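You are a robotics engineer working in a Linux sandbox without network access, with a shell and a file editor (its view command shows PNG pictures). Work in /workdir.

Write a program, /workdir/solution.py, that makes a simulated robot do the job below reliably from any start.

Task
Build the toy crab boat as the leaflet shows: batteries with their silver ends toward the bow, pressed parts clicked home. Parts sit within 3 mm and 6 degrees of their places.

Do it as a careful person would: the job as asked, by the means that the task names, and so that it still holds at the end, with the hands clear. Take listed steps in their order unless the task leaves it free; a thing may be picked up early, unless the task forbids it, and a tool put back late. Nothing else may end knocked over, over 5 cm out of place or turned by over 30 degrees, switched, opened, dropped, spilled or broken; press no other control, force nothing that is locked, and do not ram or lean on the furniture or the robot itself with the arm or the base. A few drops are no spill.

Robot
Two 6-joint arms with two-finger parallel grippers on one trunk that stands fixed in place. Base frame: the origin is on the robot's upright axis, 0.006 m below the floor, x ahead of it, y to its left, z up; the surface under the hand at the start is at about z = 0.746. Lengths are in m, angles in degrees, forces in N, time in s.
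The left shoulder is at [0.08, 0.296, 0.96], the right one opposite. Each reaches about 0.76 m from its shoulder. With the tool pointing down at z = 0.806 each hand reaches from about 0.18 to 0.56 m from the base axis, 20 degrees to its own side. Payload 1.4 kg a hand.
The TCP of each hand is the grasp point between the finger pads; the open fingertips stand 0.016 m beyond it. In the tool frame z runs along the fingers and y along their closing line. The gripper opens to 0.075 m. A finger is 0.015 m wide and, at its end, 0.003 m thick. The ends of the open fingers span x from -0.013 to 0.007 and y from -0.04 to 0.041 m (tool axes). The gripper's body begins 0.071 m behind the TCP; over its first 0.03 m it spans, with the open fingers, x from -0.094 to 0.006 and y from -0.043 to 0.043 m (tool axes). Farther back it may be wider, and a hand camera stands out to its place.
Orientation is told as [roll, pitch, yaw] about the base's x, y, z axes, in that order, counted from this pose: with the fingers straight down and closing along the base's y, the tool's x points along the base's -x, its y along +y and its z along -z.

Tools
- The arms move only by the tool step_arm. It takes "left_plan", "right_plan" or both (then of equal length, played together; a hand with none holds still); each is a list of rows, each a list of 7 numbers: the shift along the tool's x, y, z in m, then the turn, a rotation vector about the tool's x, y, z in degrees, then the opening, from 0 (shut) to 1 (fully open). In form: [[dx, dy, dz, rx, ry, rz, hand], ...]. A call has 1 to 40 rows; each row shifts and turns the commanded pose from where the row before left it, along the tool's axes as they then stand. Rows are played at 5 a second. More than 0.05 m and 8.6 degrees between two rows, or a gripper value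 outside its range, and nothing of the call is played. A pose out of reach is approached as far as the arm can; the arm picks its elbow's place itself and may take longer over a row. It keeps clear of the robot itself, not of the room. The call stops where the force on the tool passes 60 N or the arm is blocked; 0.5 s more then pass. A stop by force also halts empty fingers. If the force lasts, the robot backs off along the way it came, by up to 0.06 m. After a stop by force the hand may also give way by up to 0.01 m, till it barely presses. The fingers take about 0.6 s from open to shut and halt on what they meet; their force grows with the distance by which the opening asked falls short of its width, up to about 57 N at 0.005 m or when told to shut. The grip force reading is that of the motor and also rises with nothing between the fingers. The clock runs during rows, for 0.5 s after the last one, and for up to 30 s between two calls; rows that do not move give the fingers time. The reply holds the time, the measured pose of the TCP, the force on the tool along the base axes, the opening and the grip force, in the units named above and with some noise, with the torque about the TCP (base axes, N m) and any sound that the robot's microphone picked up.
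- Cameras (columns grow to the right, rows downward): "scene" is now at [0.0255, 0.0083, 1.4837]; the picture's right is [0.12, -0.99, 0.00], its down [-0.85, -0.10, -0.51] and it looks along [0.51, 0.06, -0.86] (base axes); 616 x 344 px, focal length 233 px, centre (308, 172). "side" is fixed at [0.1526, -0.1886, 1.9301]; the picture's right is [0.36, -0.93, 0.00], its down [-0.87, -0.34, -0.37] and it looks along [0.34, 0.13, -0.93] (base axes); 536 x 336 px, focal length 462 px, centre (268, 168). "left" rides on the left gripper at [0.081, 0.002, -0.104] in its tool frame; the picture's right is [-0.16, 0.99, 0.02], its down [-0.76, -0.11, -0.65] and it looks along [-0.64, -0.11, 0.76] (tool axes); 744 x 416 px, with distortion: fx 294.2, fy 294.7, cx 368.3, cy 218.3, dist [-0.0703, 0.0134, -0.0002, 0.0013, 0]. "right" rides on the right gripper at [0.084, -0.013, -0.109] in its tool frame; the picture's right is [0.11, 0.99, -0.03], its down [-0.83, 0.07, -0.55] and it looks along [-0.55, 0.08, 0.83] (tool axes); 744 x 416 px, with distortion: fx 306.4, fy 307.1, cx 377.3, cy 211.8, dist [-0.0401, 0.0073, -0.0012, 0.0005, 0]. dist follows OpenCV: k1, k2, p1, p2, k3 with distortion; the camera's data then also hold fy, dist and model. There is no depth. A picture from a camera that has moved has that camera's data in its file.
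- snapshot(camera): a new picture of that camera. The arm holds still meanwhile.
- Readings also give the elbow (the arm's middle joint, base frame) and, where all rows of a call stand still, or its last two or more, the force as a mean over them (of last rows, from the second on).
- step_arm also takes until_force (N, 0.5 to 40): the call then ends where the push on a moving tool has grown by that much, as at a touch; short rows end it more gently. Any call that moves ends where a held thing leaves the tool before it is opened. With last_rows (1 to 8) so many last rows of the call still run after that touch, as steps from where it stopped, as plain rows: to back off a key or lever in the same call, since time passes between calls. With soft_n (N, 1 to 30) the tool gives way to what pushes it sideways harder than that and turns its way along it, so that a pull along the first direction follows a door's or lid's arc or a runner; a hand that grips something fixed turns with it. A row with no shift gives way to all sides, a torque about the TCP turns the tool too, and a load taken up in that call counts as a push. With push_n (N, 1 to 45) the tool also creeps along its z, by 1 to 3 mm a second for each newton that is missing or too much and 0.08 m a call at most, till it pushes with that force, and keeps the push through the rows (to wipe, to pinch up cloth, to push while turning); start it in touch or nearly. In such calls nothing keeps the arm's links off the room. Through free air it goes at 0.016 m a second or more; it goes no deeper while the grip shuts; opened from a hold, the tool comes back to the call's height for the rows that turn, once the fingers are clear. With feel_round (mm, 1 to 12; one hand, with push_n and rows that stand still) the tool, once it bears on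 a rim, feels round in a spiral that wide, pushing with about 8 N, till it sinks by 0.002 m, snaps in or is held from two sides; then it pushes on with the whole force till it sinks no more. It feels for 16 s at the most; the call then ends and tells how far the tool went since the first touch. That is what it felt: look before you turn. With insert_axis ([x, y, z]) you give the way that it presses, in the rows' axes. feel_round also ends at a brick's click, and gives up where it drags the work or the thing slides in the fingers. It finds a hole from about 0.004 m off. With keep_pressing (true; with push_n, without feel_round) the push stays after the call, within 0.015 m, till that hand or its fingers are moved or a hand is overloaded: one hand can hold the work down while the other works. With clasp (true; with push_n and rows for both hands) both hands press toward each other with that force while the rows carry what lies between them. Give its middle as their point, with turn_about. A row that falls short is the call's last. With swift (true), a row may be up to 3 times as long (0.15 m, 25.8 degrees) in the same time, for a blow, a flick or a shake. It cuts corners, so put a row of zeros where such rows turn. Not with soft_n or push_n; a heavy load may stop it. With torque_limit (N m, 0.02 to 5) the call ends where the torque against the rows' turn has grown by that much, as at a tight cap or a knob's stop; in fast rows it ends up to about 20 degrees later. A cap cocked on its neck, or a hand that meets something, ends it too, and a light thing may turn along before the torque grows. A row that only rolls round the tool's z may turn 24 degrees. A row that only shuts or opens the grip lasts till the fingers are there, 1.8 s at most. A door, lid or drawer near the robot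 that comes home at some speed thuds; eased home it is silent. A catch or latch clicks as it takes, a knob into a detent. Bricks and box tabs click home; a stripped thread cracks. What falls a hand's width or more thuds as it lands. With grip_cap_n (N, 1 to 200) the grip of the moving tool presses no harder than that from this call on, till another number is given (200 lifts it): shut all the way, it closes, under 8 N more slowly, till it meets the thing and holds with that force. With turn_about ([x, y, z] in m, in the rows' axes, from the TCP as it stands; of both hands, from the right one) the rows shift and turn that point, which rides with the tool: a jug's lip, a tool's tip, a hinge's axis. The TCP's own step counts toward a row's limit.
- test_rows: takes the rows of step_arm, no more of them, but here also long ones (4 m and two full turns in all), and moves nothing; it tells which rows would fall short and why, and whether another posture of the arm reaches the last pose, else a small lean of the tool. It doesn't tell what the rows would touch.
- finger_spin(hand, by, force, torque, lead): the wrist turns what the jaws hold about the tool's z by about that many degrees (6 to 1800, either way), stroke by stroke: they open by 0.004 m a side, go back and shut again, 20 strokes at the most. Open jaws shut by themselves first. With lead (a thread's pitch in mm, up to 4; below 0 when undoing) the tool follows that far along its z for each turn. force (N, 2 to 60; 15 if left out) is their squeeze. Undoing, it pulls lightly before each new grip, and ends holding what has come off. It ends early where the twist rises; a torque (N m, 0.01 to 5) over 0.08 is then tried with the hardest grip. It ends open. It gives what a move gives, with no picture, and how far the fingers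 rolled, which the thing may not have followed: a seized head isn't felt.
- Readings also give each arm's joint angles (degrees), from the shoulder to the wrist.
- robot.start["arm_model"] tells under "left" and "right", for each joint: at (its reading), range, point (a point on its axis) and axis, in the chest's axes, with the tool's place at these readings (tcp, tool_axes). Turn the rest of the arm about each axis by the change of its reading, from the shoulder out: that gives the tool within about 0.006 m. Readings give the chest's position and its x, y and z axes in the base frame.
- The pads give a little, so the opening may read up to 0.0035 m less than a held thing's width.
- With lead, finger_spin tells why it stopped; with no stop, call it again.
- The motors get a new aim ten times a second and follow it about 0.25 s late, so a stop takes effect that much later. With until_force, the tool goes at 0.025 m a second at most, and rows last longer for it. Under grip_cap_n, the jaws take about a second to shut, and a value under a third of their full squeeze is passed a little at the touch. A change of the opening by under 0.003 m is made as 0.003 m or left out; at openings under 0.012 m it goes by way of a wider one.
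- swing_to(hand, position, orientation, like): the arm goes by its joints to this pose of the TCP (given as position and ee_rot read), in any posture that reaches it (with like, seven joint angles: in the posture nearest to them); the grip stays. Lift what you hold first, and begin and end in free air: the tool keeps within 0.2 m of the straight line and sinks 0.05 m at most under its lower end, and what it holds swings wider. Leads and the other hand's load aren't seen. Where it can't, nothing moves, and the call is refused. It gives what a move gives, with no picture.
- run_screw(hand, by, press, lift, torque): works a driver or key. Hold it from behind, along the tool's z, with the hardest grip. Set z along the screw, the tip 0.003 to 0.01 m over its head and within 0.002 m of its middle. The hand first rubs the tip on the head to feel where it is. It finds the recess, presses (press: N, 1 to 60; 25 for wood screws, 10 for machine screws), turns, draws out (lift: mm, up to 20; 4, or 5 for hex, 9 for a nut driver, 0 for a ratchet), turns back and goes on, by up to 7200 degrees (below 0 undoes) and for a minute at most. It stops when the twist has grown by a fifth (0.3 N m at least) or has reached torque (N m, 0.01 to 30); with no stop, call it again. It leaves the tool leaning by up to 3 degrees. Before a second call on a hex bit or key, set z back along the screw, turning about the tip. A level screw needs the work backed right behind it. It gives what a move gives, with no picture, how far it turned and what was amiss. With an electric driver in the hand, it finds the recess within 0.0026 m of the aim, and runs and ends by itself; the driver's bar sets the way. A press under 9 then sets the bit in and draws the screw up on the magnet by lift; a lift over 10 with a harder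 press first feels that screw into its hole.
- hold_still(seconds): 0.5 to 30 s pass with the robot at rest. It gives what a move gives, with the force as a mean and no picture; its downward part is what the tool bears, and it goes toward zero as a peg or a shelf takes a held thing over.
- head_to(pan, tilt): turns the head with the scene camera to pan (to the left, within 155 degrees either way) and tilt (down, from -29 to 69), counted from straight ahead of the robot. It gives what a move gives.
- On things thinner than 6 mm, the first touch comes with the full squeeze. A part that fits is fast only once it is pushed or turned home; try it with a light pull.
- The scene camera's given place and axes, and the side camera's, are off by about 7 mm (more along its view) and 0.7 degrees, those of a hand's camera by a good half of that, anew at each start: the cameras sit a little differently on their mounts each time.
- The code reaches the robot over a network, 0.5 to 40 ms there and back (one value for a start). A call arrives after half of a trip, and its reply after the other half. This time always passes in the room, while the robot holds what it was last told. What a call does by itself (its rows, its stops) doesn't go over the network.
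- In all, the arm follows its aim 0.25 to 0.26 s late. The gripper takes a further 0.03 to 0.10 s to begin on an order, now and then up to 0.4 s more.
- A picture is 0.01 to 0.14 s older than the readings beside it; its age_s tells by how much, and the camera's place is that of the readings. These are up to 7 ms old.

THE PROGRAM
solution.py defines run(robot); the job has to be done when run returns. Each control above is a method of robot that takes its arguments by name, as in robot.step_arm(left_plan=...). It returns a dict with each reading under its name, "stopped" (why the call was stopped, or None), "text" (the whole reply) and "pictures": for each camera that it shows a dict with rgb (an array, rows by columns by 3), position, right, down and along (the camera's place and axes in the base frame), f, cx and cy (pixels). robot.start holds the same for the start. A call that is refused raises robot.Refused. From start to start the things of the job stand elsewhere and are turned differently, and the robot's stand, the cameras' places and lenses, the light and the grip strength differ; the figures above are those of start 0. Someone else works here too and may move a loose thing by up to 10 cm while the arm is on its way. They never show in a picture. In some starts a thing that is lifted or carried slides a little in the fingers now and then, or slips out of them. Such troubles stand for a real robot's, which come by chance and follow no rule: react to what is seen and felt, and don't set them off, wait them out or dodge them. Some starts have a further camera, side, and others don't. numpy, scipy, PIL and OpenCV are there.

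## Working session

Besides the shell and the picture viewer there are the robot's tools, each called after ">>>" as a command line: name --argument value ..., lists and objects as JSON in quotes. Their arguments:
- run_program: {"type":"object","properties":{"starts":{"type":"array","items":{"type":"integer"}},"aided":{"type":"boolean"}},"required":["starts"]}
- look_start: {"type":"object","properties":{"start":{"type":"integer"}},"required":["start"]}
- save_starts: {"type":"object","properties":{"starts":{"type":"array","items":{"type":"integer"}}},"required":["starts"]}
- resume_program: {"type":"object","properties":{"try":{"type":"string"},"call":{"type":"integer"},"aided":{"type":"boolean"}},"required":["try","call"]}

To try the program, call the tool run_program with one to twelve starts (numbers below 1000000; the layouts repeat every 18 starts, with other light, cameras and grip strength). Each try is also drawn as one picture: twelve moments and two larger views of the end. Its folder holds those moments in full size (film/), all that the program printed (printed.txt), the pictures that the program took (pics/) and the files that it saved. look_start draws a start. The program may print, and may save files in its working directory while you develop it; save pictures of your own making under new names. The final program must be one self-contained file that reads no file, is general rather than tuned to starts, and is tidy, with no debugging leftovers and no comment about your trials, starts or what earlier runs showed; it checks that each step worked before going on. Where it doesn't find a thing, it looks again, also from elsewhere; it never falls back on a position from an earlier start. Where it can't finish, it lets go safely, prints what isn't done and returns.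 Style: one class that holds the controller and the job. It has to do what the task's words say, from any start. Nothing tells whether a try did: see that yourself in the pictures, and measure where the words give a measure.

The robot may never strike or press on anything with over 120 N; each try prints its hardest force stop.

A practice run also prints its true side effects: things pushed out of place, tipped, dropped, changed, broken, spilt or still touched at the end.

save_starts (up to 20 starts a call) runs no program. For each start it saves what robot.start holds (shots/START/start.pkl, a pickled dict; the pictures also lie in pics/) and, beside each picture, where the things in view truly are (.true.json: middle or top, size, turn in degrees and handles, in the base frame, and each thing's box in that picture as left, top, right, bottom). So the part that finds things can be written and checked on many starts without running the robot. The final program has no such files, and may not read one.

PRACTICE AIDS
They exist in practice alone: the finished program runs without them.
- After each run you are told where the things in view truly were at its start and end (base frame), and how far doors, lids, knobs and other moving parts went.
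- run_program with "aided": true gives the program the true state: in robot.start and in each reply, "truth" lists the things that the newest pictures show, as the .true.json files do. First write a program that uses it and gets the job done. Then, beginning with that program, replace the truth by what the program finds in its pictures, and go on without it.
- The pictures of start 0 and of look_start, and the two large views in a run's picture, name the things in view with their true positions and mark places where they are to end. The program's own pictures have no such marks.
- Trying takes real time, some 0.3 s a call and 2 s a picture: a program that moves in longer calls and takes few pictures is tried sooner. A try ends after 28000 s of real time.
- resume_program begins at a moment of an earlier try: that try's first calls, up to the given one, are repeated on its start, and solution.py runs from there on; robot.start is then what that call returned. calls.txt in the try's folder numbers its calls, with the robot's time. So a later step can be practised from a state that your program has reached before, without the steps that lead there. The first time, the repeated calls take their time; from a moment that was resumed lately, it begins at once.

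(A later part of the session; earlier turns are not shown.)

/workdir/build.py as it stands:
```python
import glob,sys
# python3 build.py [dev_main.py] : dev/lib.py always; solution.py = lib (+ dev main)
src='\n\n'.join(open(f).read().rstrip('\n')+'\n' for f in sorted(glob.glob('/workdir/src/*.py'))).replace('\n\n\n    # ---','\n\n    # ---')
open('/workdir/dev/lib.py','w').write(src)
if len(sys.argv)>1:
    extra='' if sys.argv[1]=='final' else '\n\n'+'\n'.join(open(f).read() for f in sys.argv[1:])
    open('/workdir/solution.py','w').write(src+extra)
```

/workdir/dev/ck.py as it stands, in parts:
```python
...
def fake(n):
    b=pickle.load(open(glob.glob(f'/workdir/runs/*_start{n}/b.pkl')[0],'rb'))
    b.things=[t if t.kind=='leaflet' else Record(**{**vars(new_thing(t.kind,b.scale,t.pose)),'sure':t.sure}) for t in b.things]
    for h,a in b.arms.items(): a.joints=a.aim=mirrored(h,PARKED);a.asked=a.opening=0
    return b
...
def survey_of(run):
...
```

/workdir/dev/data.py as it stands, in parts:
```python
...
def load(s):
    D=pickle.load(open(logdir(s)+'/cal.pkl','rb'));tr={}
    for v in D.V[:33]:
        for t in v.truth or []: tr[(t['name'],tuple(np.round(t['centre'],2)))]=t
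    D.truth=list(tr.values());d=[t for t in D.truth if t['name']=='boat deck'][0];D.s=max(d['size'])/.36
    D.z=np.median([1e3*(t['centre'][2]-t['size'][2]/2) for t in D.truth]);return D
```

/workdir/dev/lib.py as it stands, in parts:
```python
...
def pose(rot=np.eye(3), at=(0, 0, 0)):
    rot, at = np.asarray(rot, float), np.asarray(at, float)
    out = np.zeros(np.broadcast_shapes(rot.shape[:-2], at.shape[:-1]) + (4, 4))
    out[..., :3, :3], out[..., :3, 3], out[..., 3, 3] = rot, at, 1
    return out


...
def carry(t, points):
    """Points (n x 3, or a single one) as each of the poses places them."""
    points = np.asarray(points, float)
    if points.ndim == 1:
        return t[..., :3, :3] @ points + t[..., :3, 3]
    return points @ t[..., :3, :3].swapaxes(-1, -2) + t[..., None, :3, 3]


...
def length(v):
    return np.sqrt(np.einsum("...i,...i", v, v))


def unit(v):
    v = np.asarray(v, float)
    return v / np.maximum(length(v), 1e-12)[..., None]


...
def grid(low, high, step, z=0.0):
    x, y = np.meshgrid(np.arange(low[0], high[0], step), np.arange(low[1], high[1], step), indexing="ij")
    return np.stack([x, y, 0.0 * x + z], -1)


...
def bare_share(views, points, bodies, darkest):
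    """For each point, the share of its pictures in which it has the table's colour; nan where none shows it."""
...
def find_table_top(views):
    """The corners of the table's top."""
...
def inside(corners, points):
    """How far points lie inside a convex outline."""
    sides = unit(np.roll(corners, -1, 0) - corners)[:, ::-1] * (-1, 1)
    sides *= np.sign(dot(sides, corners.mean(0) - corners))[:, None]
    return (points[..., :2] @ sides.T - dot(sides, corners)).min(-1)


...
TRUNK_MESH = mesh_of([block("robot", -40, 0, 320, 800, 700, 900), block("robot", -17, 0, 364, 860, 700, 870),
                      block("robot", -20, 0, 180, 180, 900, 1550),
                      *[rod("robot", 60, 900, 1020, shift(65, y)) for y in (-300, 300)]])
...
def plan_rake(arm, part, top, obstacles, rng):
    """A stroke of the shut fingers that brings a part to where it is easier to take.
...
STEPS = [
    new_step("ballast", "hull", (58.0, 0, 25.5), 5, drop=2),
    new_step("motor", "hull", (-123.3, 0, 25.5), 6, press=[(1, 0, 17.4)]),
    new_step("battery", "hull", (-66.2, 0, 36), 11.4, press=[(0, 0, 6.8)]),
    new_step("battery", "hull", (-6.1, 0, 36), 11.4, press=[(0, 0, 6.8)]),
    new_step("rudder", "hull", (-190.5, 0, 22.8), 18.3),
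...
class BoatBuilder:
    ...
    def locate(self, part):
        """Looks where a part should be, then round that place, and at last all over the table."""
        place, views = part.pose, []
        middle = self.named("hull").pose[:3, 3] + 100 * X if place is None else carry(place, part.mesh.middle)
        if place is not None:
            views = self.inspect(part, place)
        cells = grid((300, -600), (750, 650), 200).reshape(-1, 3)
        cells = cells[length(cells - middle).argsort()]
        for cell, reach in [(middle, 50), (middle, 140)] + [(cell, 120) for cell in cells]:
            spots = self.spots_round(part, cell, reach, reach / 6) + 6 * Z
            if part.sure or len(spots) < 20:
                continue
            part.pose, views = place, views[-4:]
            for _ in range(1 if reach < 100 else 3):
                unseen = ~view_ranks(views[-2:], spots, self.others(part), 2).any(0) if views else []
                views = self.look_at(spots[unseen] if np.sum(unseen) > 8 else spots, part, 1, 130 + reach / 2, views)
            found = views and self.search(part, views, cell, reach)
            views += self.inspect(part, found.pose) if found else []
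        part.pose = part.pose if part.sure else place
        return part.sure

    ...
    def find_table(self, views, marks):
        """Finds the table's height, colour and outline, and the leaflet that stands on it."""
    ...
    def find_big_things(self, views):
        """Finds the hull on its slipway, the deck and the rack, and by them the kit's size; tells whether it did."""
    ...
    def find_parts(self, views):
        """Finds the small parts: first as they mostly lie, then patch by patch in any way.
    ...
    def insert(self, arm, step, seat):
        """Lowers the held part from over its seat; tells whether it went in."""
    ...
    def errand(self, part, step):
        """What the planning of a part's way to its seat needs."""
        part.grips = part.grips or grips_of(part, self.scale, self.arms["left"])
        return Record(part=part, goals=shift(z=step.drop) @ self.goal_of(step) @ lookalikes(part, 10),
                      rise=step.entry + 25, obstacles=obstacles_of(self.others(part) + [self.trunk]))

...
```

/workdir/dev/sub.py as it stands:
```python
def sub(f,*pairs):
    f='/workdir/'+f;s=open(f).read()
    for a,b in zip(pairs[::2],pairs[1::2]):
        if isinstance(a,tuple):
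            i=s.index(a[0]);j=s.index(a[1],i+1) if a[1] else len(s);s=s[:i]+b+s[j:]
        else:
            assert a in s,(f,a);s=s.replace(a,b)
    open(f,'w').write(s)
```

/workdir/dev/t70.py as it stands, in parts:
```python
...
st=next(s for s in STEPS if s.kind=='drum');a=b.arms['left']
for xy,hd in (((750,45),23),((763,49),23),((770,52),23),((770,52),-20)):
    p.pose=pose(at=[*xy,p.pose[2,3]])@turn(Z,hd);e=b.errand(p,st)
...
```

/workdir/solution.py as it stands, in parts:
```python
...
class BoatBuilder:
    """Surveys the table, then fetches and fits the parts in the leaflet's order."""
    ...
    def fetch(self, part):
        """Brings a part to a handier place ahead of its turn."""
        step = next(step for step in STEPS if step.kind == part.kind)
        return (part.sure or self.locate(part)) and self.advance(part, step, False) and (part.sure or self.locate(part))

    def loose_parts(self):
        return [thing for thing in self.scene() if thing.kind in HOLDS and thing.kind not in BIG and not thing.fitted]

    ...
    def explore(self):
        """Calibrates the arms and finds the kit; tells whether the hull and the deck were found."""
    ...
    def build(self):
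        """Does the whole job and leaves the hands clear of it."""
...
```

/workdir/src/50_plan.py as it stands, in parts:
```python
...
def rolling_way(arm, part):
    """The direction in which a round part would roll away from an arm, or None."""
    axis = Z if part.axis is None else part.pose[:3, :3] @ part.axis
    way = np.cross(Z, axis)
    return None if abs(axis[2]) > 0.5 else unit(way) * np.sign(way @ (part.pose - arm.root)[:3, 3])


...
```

View /workdir/runs/066_start137/film.png

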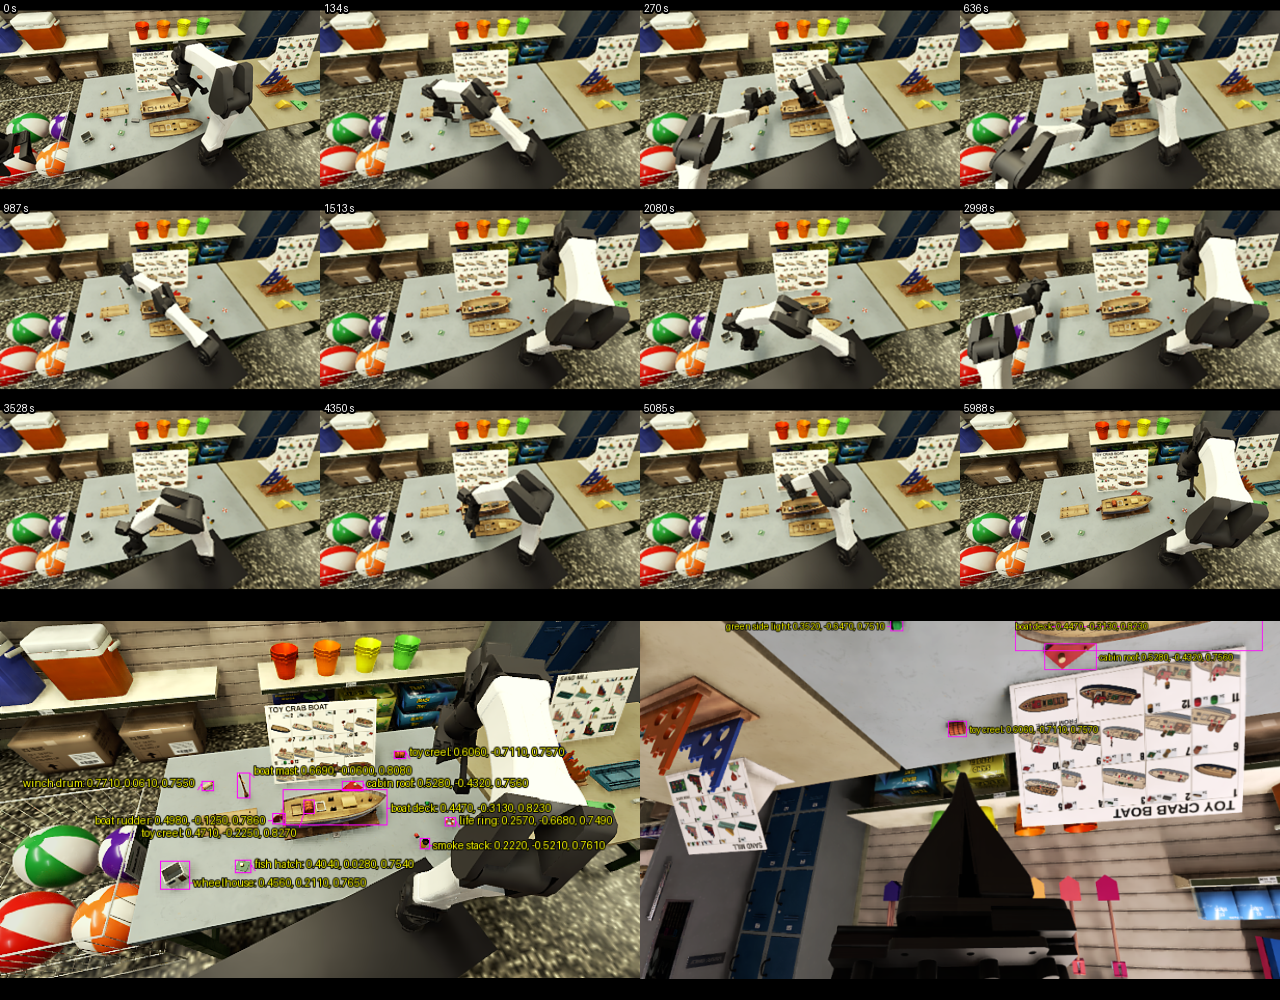

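>>> save_starts --starts '[137,125]'

```text
shots/137: start.pkl, pics/000_scene.true.json, pics/000_right.true.json, pics/000_left.true.json, pics/000_side.true.json
shots/125: start.pkl, pics/000_scene.true.json, pics/000_right.true.json, pics/000_left.true.json, pics/000_side.true.json
```

```bash
cd /workdir; cp solution.py /tmp/solution_066.py; cp -r src /tmp/src_bak14; python3 build.py; cd dev; cat > t71.py <<'E'
from ck import *
b,V,M=survey_of('066_start137');b.trunk=Record(mesh=TRUNK_MESH,pose=np.eye(4))
b.find_table(V,M);print('top',b.top.round().tolist(),inside(b.top,np.array([[598,-720,0.]])),flush=True)
print(b.find_big_things(V),[(t.kind,t.pose[:3,3].round(),t.mesh.radius.round()) for t in b.things],flush=True)
l=b.things[0];print(carry(l.pose,l.mesh.corners).round().tolist(),flush=True)
b.find_parts(V);print([(t.kind,t.pose is not None and t.pose[:3,3].round(),t.sure) for t in b.things],flush=True)
E
timeout 150 python3 t71.py > /tmp/t71.txt 2>&1 &
cat > t72.py <<'E'
from ck import *
import lib
b=fake(17);p=max((t for t in b.things if t.kind=='battery'),key=lambda t:t.pose[0,3]);st=next(s for s in STEPS if s.kind=='battery');e=b.errand(p,st);rw=lib.rolling_way
for name,f in(('new',rw),('old',lambda *a:None)):
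    lib.rolling_way=f
    for a in b.arms.values():
        m=plan_rake(a,p,b.top,e.obstacles,b.rng);print(name,a.hand,length((p.pose-a.root)[:2,3]).round(),m and (round(m.cost,1),m.stroke),flush=True)
b=fake(11)
for p in b.things:
    if p.kind in('battery','drum'): print(p.kind,[length((p.pose-a.root)[:2,3]).round() for a in b.arms.values()])
E
timeout 70 python3 t72.py; sleep 20; cat /tmp/t71.txt; cd ..; grep -n "^def grid" -A5 src/*.py; grep -n "^def find_table_top" -A32 src/45_find.py; grep -n "^def open_spots" -A12 src/45_find.py
```

```text
new left 682.0 (np.float64(17.2), array([-1.3,  7.6,  0. ]))
new right 701.0 (np.float64(29.4), array([-2.7, -7.5,  0. ]))
old left 682.0 (np.float64(2.9), array([-12.2,  68.9,   0. ]))
old right 701.0 (np.float64(8.2), array([ -0., -70.,   0.]))
battery [np.float64(514.0), np.float64(482.0)]
battery [np.float64(800.0), np.float64(687.0)]
drum [np.float64(750.0), np.float64(789.0)]
top [[119.0, -426.0], [787.0, -605.0], [994.0, 168.0], [326.0, 346.0]] [-159.7]
True [('leaflet', array([ 649., -216.,    1.]), np.float64(285.0)), ('hull', array([ 434., -319.,    0.]), np.float64(180.0)), ('slipway', array([ 434., -319.,    0.]), np.float64(175.0)), ('deck', array([ 282., -304.,   -0.]), np.float64(177.0)), ('rack', array([572.,  16.,  -0.]), np.float64(107.0))]
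[[666.0, -165.0, 2.0], [863.0, -230.0, -0.0], [865.0, -232.0, 310.0], [836.0, -223.0, 310.0], [530.0, -574.0, 0.0], [727.0, -639.0, -2.0], [729.0, -641.0, 308.0], [700.0, -631.0, 309.0], [807.0, -212.0, 155.0], [671.0, -621.0, 154.0]]
src/45_find.py:9:def grid(low, high, step, z=0.0):
src/45_find.py-10-    x, y = np.meshgrid(np.arange(low[0], high[0], step), np.arange(low[1], high[1], step), indexing="ij")
src/45_find.py-11-    return np.stack([x, y, 0.0 * x + z], -1)
src/45_find.py-12-
src/45_find.py-13-
src/45_find.py-14-def plane_pose(points, share):
142:def find_table_top(views):
143-    """The corners of the table's top."""
144-    points = grid((100, -1000), (1000, 900), 10)
145-    bare = bare_share(views, points.reshape(-1, 3), [], -0.4).reshape(points.shape[:2]) > 0.7
146-    patches = ndimage.label(ndimage.binary_opening(bare, iterations=2))[0]
147-    sizes = np.bincount(patches.ravel()) * (np.arange(patches.max() + 1) > 0)
148-    inner = np.bincount(patches[(abs(points[..., 0] - 550) < 200) & (abs(points[..., 1] + 50) < 450)],
149-                        minlength=len(sizes))
150-    return cv2.boxPoints(cv2.minAreaRect(np.float32(points[((sizes > 0) & (inner > 100))[patches], :2]))).astype(float)
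151-
152-
153-def inside(corners, points):
154-    """How far points lie inside a convex outline."""
155-    sides = unit(np.roll(corners, -1, 0) - corners)[:, ::-1] * (-1, 1)
156-    sides *= np.sign(dot(sides, corners.mean(0) - corners))[:, None]
157-    return (points[..., :2] @ sides.T - dot(sides, corners)).min(-1)
158-
159-
160-def ground_under(points, bodies):
161-    """The height of the highest surface over each point, and the index of its body."""
162-    heights, owners = np.zeros(len(points)), np.full(len(points), -1)
163-    for number, body in enumerate(bodies):
164-        eye = carry(body.pose, body.mesh.middle) + 4000 * Z
165-        ways = unit(points * (1, 1, 0) + 20 * Z - eye)
166-        tops = eye[2] + ways[:, 2] * cast(eye, ways, [body])[0]
167-        owners[tops > heights] = number
168-        heights = np.maximum(heights, tops)
169-    return heights, owners
170-
171-
172-def view_ranks(views, points, bodies, count):
173-    """For each view and point, whether it is among the nearest so many views that show the point."""
174-    far = np.array([np.where(in_sight(view, points, bodies, 8), length(points - view.pose[:3, 3]), np.inf)
305:def open_spots(views, top, scene, low, high, step):
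306-    """Places on the table or the rack where the pictures show something that isn't known yet."""
307-    points = grid(low, high, step)
308-    flat = points.reshape(-1, 3)
309-    heights, owners = ground_under(flat, scene)
310-    on_rack = np.array([body.kind == "rack" for body in scene] + [False])[owners]
311-    usable = ((heights < 10) & ~np.array([body.kind == "deck" for body in scene] + [False])[owners] | on_rack)
312-    usable &= inside(top, flat) > 0
313-    flat[:, 2] = np.where(on_rack, np.minimum(heights, 7), heights)
314-    covered = np.zeros(len(flat), bool)
315-    covered[usable] = bare_share(views, flat[usable] + 4 * Z, scene, -0.23) < 0.4
316-    covered = ndimage.binary_dilation(covered.reshape(points.shape[:2])).ravel()
317-    return flat[covered & usable]
```

```bash
cd /workdir; pkill -f t71.py; cat > /tmp/e.py <<'E'
import sys;sys.path.insert(0,'/workdir/dev')
from sub import sub
sub('src/50_plan.py','''    """The direction in which a round part would roll away from an arm, or None."""
    axis = Z if part.axis is None else part.pose[:3, :3] @ part.axis
    way = np.cross(Z, axis)
    return None if abs(axis[2]) > 0.5 else unit(way) * np.sign(way @ (part.pose - arm.root)[:3, 3])
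''','''    """The direction in which a round part at the end of an arm's reach would roll out of it, or None."""
    axis = Z if part.axis is None else part.pose[:3, :3] @ part.axis
    way, outward = np.cross(Z, axis), (part.pose - arm.root)[:3, 3]
    return unit(way) * np.sign(way @ outward) if abs(axis[2]) < 0.5 and length(outward[:2]) > 715 else None
''')
E
python3 /tmp/e.py; python3 build.py; cd dev; cat > t73.py <<'E'
from ck import *
from multiprocessing import Pool
def job(f):
    try:
        b,V,M=pickle.load(open(f,'rb'));b.things=[];b.trunk=Record(mesh=TRUNK_MESH,pose=np.eye(4));b.find_table(V,M)
        points=grid((100,-1000),(1000,900),10);bare=bare_share(V,points.reshape(-1,3),[],-0.4).reshape(points.shape[:2])>0.7
        return f.split('/')[-2],bare,b.top
    except Exception as e: print(f,e)
F=glob.glob('/workdir/runs/066*/cal2.pkl')+sorted(glob.glob('/workdir/runs/0[0-5]*/cal2.pkl'));R=[];t=time.time();print(len(F))
with Pool(2) as p:
    for r in p.imap(job,F):
        r and R.append(r)
        if time.time()-t>50: break
pickle.dump(R,open('/tmp/bare.pkl','wb'));points=grid((100,-1000),(1000,900),10)
for n,bare,top in R:
    P=ndimage.label(ndimage.binary_opening(bare,iterations=2))[0];o=[]
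    for k in range(1,P.max()+1):
        q=points[P==k]
        if len(q)>40: o.append('%d/%d/%d@%d,%d%s'%(len(q),((abs(q[:,0]-550)<200)&(abs(q[:,1]+50)<450)).sum(),((abs(q[:,0]-500)<250)&(abs(q[:,1]+100)<550)).sum(),*q.mean(0)[:2],'' if (inside(top,q)>-5).mean()>.9 else ' OUT'))
    print(n,np.sort(length(top-np.roll(top,1,0))[:2]).round(),*o,sep='  ')
E
timeout 90 python3 t73.py
```

```text
31
066_start137  [692. 800.]  2506/32/529@439,-713 OUT  3205/1733/2117@573,-13  68/65/65@704,-424  53/0/0@939,-822 OUT
012_start9  [ 692. 1193.]  2578/950/1953@536,-432  2539/727/1135@626,343
013_start0  [ 679. 1202.]  5571/2151/3068@600,4  89/0/0@915,-59 OUT  44/0/0@954,-970 OUT
013_start1  [ 704. 1200.]  115/0/0@141,-936 OUT  5961/1975/3503@579,-65
013_start10  [ 668. 1209.]  5299/1906/3192@561,-114  45/36/36@726,-314  66/0/0@953,-811 OUT
013_start11  [ 863. 1196.]  5825/1723/2709@512,-319  47/44/44@714,-411  52/48/48@715,-315
013_start12  [ 710. 1204.]  6343/2188/3391@571,-220  111/0/0@961,-893 OUT
013_start2  [ 690. 1195.]  5556/2149/2559@620,94  169/0/0@350,-926 OUT  115/0/0@919,154 OUT
013_start3  [ 719. 1205.]  2451/548/897@649,358  96/0/96@301,88  2865/925/1707@655,-417  235/0/0@429,-754 OUT  51/38/38@731,70
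013_start4  [ 679. 1196.]  5688/2087/3041@596,14  379/0/0@277,-897 OUT  945/0/74@646,-717 OUT  41/0/0@669,-958 OUT  47/0/0@875,32
013_start5  [ 700. 1190.]  166/0/0@164,-911 OUT  2938/707/1561@619,-516  2824/1199/1707@629,218
013_start6  [ 707. 1198.]  5920/2274/3309@600,22  98/0/83@275,67  56/0/0@884,-977 OUT
013_start7  [ 698. 1197.]  2663/911/1486@588,273  86/0/0@267,-942 OUT  2590/786/1374@652,-476  92/0/0@882,-73
013_start8  [ 672. 1202.]  176/0/0@153,-925 OUT  5943/2195/3818@574,-150  176/0/0@337,-902 OUT
014_start13  [ 690. 1206.]  3110/1364/2059@581,180  2890/709/1498@618,-518
014_start14  [ 690. 1199.]  5607/1972/3164@605,-49
014_start15  [ 690. 1202.]  231/0/0@263,-902 OUT  5831/2073/3262@629,-84
014_start16  [ 698. 1199.]  180/0/0@157,-921 OUT  5772/1972/3417@567,-86  63/0/0@827,61
014_start17  [ 694. 1200.]  167/0/0@290,-896 OUT  5827/1672/3191@630,-104
034_start18  [ 696. 1197.]  5716/2131/3026@613,4  70/0/0@279,-942 OUT  58/0/0@931,-81
034_start20  [ 692. 1195.]  5543/2149/2554@620,96  322/0/0@310,-859 OUT  85/0/0@906,120
034_start34  [ 731. 1200.]  210/0/0@146,-889 OUT  6011/1983/3440@581,-95
035_start21  [ 704. 1198.]  117/0/0@144,-920 OUT  2344/592/950@628,366  114/0/114@300,74  2849/929/1704@653,-417  44/35/35@729,85  53/0/0@918,40
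035_start22  [ 686. 1209.]  5888/2107/3074@603,11
035_start23  [ 690. 1200.]  451/0/0@411,-834 OUT  2867/701/1555@618,-509  2529/1026/1532@616,255  211/149/149@726,-104  41/0/0@727,-782 OUT  48/0/0@838,-795 OUT
035_start26  [ 703. 1198.]  217/0/0@175,-925 OUT  6158/2162/3786@592,-156  50/0/0@806,-112
035_start27  [ 702. 1199.]  66/0/0@128,-944 OUT  2848/1029/2058@554,-426  2651/766/1158@640,325  46/46/46@430,-3
035_start29  [ 709. 1199.]  5703/1645/2670@496,-319  43/40/40@716,-411  64/0/0@911,-582 OUT  47/0/0@952,-964 OUT
035_start31  [ 687. 1209.]  312/0/0@234,-893 OUT  5908/2016/3508@598,-157
035_start35  [ 701. 1201.]  5832/1614/3118@634,-100
059_start105  [ 689. 1201.]  5855/2112/3297@629,-87
```

```bash
cd /workdir; cat > /tmp/e.py <<'E'
import sys;sys.path.insert(0,'/workdir/dev')
from sub import sub
sub('src/45_find.py','''    """The corners of the table's top."""
''','''    """The corners of the table's top, which the boat and the leaflet may cut into several bare patches."""
''','''    sizes = np.bincount(patches.ravel()) * (np.arange(patches.max() + 1) > 0)
    inner = np.bincount(patches[(abs(points[..., 0] - 550) < 200) & (abs(points[..., 1] + 50) < 450)],
                        minlength=len(sizes))
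    return cv2.boxPoints(cv2.minAreaRect(np.float32(points[((sizes > 0) & (inner > 100))[patches], :2]))).astype(float)
''','''    ahead, around = (np.bincount(patches[(abs(points[..., :2] - middle) < half).all(-1)], minlength=patches.max() + 1)
                     for middle, half in (((550, -50), (200, 450)), ((500, -100), (250, 550))))
    own = (patches > 0) & ((ahead > 100) | (around > 250))[patches]
    return cv2.boxPoints(cv2.minAreaRect(np.float32(points[own, :2]))).astype(float)
''')
sub('src/62_look.py','grid((300, -600), (750, 650), 200)','grid((300, -800), (750, 650), 200)')
E
python3 /tmp/e.py; python3 build.py final; python3 dev/lint.py | head -8; cd dev; cat > t74.py <<'E'
from ck import *
import lib
for n,bare,top in pickle.load(open('/tmp/bare.pkl','rb')):
    lib.bare_share=lambda *a:bare.ravel()*1.;t=find_table_top([])
    if abs(t-top).max()>.1: print('changed',n,np.sort(length(t-np.roll(t,1,0))[:2]).round())
print('outlines checked')
E
python3 t74.py; (timeout 130 python3 t71.py > /tmp/t71.txt 2>&1 &) ; timeout 60 python3 t72.py; sed -i 's/((750,45),23),//; s/,((770,52),23),((770,52),-20)/,/' t70.py; timeout 40 python3 t70.py | tail -5; for i in $(seq 40); do pgrep -f t71.py >/dev/null || break; grep -q "green light" /tmp/t71.txt && break; sleep 2; done; cat /tmp/t71.txt
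```

```text
unused method __init__
unused local posture self
unused local aims_for self
unused local resting_aim self
unused local fits_in self
2943 lines; {120: 0, 125: 0, 130: 0}
['triangulate', 'hull_shape', 'deck_shape', 'finger_balls', '__init__']
115 STIFFNESS = np.radians([80, 80, 80, 10, 10, 10])  # N m for a degree
changed 066_start137 [ 810. 1203.]
outlines checked
new left 682.0 (np.float64(8.0), array([ 0., 65.,  0.]))
new right 701.0 (np.float64(14.5), array([ -0., -70.,   0.]))
old left 682.0 (np.float64(2.9), array([-12.2,  68.9,   0. ]))
old right 701.0 (np.float64(8.2), array([ -0., -70.,   0.]))
battery [np.float64(514.0), np.float64(482.0)]
battery [np.float64(800.0), np.float64(687.0)]
drum [np.float64(750.0), np.float64(789.0)]
  snatch (30, 15, np.float64(64.0), array([-0.5,  0.7]), array([-4.,  2.,  4.]))
  rake -3.8 tilt 65.0 hd -38.0 xz,yz [-0.1  0.9] tip [12.5  9.5 21.5] in part [15.2  3.9 11.4] stroke [-25.1   9.1   0. ] in part [-19.5  18.2   0. ]
  rake -2.2 tilt 68.0 hd -3.0 xz,yz [-0.1 -0.9] tip [16.3 14.8 22.1] in part [20.8  7.3 12.1] stroke [-26.7  -9.7   0. ] in part [-28.4   1.5   0. ]
  rake -5.2 tilt 69.0 hd -2.0 xz,yz [-0.2 -0.9] tip [13.2  6.5 23.2] in part [14.7  0.8 13.2] stroke [-28.8  24.1   0. ] in part [-17.   33.4   0. ]
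  t 17
top [[15.0, -815.0], [797.0, -1025.0], [1108.0, 137.0], [326.0, 346.0]] [242.9]
True [('leaflet', array([ 649., -216.,    1.]), np.float64(285.0)), ('hull', array([ 434., -319.,    0.]), np.float64(180.0)), ('slipway', array([ 434., -319.,    0.]), np.float64(175.0)), ('deck', array([ 282., -304.,   -0.]), np.float64(177.0)), ('rack', array([572.,  16.,  -0.]), np.float64(107.0))]
[[666.0, -165.0, 2.0], [863.0, -230.0, -0.0], [865.0, -232.0, 310.0], [836.0, -223.0, 310.0], [530.0, -574.0, -0.0], [727.0, -639.0, -2.0], [729.0, -641.0, 308.0], [700.0, -631.0, 308.0], [807.0, -212.0, 155.0], [671.0, -621.0, 154.0]]
Traceback (most recent call last):
  File "/workdir/dev/t71.py", line 6, in <module>
    b.find_parts(V);print([(t.kind,t.pose is not None and t.pose[:3,3].round(),t.sure) for t in b.things],flush=True)
                                                                               ^^^^^^
AttributeError: 'types.SimpleNamespace' object has no attribute 'sure'
```

```bash
cd /workdir; cp solution.py /tmp/solution_final.py; cat > dev/m_w.py <<'E'
def run(robot):
    import time
    b, t0 = BoatBuilder(robot), time.time()
    if not robot.start.get("truth"):
        return b.build()
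    print(b.explore(), [t.kind for t in b.things if t.kind != "leaflet" and not t.sure])
    far = [t for t in b.loose_parts() if t.kind == "creel" and t.pose[1, 3] < -600]
    part = far[0] if far else max((t for t in b.loose_parts() if t.kind == "battery"), key=lambda t: t.pose[0, 3])
    while time.time() - t0 < 360 and part.pose[0, 3] > 560:
        print(part.kind, part.pose[:3, 3].round(), b.fetch(part), part.pose[:3, 3].round())
E
python3 build.py dev/m_w.py
```

```text
(no output)
```

>>> run_program --starts '[125,137]' --aided true

```text
start 125: the program ran to its end; ended at 261 s after 124 calls; force stops 0; side effects: none; picture: runs/068_start125/film.png
truly, at the start (base frame, m): ballast bar middle [0.344, 0.305, 0.744], turned 72.0 degrees; toy creel middle [0.386, 0.221, 0.749], turned 130.0 degrees; toy creel middle [0.531, 0.279, 0.749], turned -47.0 degrees; fish hatch middle [0.504, 0.205, 0.746], turned -144.0 degrees; winch drum middle [0.694, 0.152, 0.747], turned 177.0 degrees; wheelhouse middle [0.678, -0.246, 0.758], turned 76.0 degrees; smoke stack middle [0.309, -0.137, 0.754], turned -141.0 degrees; boat mast middle [0.525, 0.22, 0.748], turned -105.0 degrees; life ring middle [0.528, -0.266, 0.741], turned -119.0 degrees; boat rudder middle [0.593, 0.308, 0.741], turned 80.0 degrees; battery middle [0.46, 0.399, 0.743], turned 62.0 degrees; battery middle [0.683, 0.037, 0.743], turned 113.0 degrees; boat motor middle [0.424, 0.313, 0.745], turned -66.0 degrees; boat deck middle [0.409, -0.083, 0.748], turned -92.0 degrees; cabin roof middle [0.46, -0.402, 0.748], turned -118.0 degrees; red side light middle [0.403, -0.316, 0.743], turned 42.0 degrees
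truly, at the end (base frame, m): ballast bar middle [0.344, 0.305, 0.744], turned 72.0 degrees; toy creel middle [0.386, 0.221, 0.749], turned 130.0 degrees; toy creel middle [0.531, 0.279, 0.749], turned -47.0 degrees; fish hatch middle [0.504, 0.205, 0.746], turned -144.0 degrees; winch drum middle [0.694, 0.152, 0.747], turned 177.0 degrees; wheelhouse middle [0.678, -0.246, 0.758], turned 76.0 degrees; smoke stack middle [0.309, -0.137, 0.754], turned -141.0 degrees; boat mast middle [0.525, 0.22, 0.748], turned -105.0 degrees; life ring middle [0.528, -0.266, 0.741], turned -119.0 degrees; boat rudder middle [0.593, 0.308, 0.741], turned 80.0 degrees; battery middle [0.46, 0.399, 0.743], turned 62.0 degrees; battery middle [0.46, 0.152, 0.743], turned 167.0 degrees; boat motor middle [0.424, 0.313, 0.745], turned -66.0 degrees; boat deck middle [0.409, -0.083, 0.748], turned -92.0 degrees; cabin roof middle [0.46, -0.402, 0.748], turned -118.0 degrees; green side light middle [0.586, -0.461, 0.743], turned -145.0 degrees
True []
battery [677.  22.   7.] True [663.  89.   7.]
battery [663.  89.   7.] True [457. 142.   7.]

start 137: the program ran to its end; ended at 170 s after 91 calls; force stops 0; side effects: none; picture: runs/068_start137/film.png
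truly, at the start (base frame, m): ballast bar middle [0.447, -0.079, 0.752], turned -120.0 degrees; toy creel middle [0.606, -0.711, 0.757], turned 161.0 degrees; toy creel middle [0.615, 0.183, 0.757], turned -12.0 degrees; fish hatch middle [0.404, 0.028, 0.754], turned -40.0 degrees; winch drum middle [0.771, 0.061, 0.755], turned 23.0 degrees; wheelhouse middle [0.456, 0.211, 0.765], turned 102.0 degrees; smoke stack middle [0.222, -0.521, 0.761], turned -68.0 degrees; boat mast middle [0.668, -0.06, 0.808], turned -75.0 degrees; life ring middle [0.257, -0.668, 0.749], turned -117.0 degrees; boat rudder middle [0.52, 0.082, 0.765], turned 83.0 degrees; battery middle [0.462, -0.019, 0.751], turned 160.0 degrees; battery middle [0.735, -0.128, 0.751], turned -103.0 degrees; boat motor middle [0.346, 0.098, 0.753], turned -168.0 degrees; boat deck middle [0.296, -0.298, 0.756], turned -108.0 degrees; cabin roof middle [0.528, -0.432, 0.756], turned 110.0 degrees; green side light middle [0.352, -0.647, 0.751], turned 147.0 degrees
truly, at the end (base frame, m): ballast bar middle [0.447, -0.079, 0.752], turned -120.0 degrees; toy creel middle [0.38, -0.038, 0.757], turned -152.0 degrees; toy creel middle [0.615, 0.183, 0.757], turned -12.0 degrees; fish hatch middle [0.404, 0.028, 0.754], turned -40.0 degrees; winch drum middle [0.771, 0.061, 0.755], turned 23.0 degrees; wheelhouse middle [0.456, 0.211, 0.765], turned 102.0 degrees; smoke stack middle [0.222, -0.521, 0.761], turned -68.0 degrees; boat mast middle [0.668, -0.06, 0.808], turned -75.0 degrees; life ring middle [0.257, -0.668, 0.749], turned -117.0 degrees; boat rudder middle [0.52, 0.082, 0.765], turned 83.0 degrees; battery middle [0.462, -0.019, 0.751], turned 160.0 degrees; battery middle [0.735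, -0.128, 0.751], turned -103.0 degrees; boat motor middle [0.346, 0.098, 0.753], turned -168.0 degrees; boat deck middle [0.296, -0.298, 0.756], turned -108.0 degrees; cabin roof middle [0.528, -0.432, 0.756], turned 110.0 degrees; boat hull middle [0.449, -0.304, 0.791], turned -104.0 degrees
True []
creel [ 587. -721.    0.] True [370. -45.   0.]
```

```bash
cd /workdir; python3 build.py final; cmp solution.py /tmp/solution_final.py && echo restored; python3 -c "import solution;print(solution.run)"; grep -nE "open\(|pickle|truth|DEV" solution.py; tail -3 solution.py; python3 - <<'E'
import cv2,numpy as np
ims=[cv2.imread(f'/workdir/runs/{r}/film.png')[620:980,:640] for r in ('064_start117','064_start118','064_start121','066_start122','066_start123','066_start124','066_start128','066_start125')]
ims=[cv2.resize(i[40:280,130:530],None,fx=1.6,fy=1.6,interpolation=cv2.INTER_CUBIC) for i in ims]
cv2.imwrite('/tmp/ends.jpg',np.vstack([np.hstack(ims[i:i+2]) for i in range(0,8,2)]))
E
```

```text
restored
<function run at 0x7f87d3773560>

def run(robot):
    BoatBuilder(robot).build()
```

View /tmp/ends.jpg

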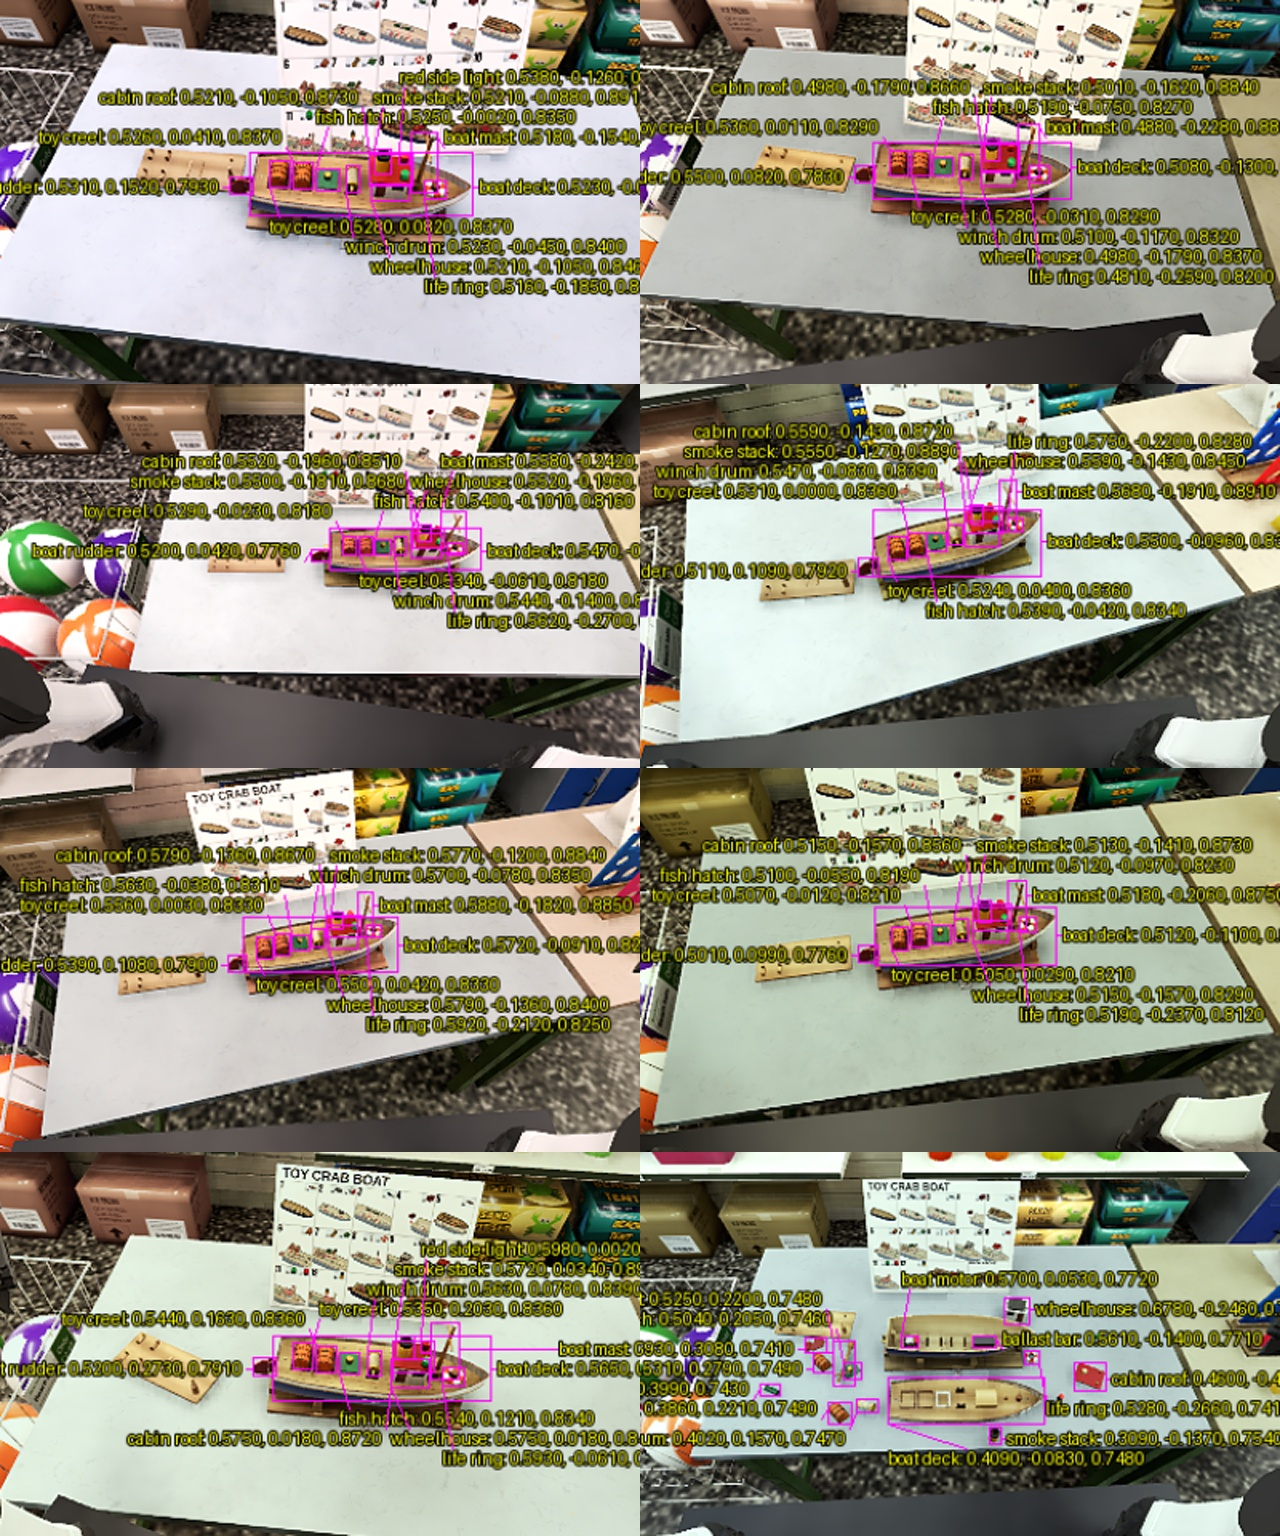

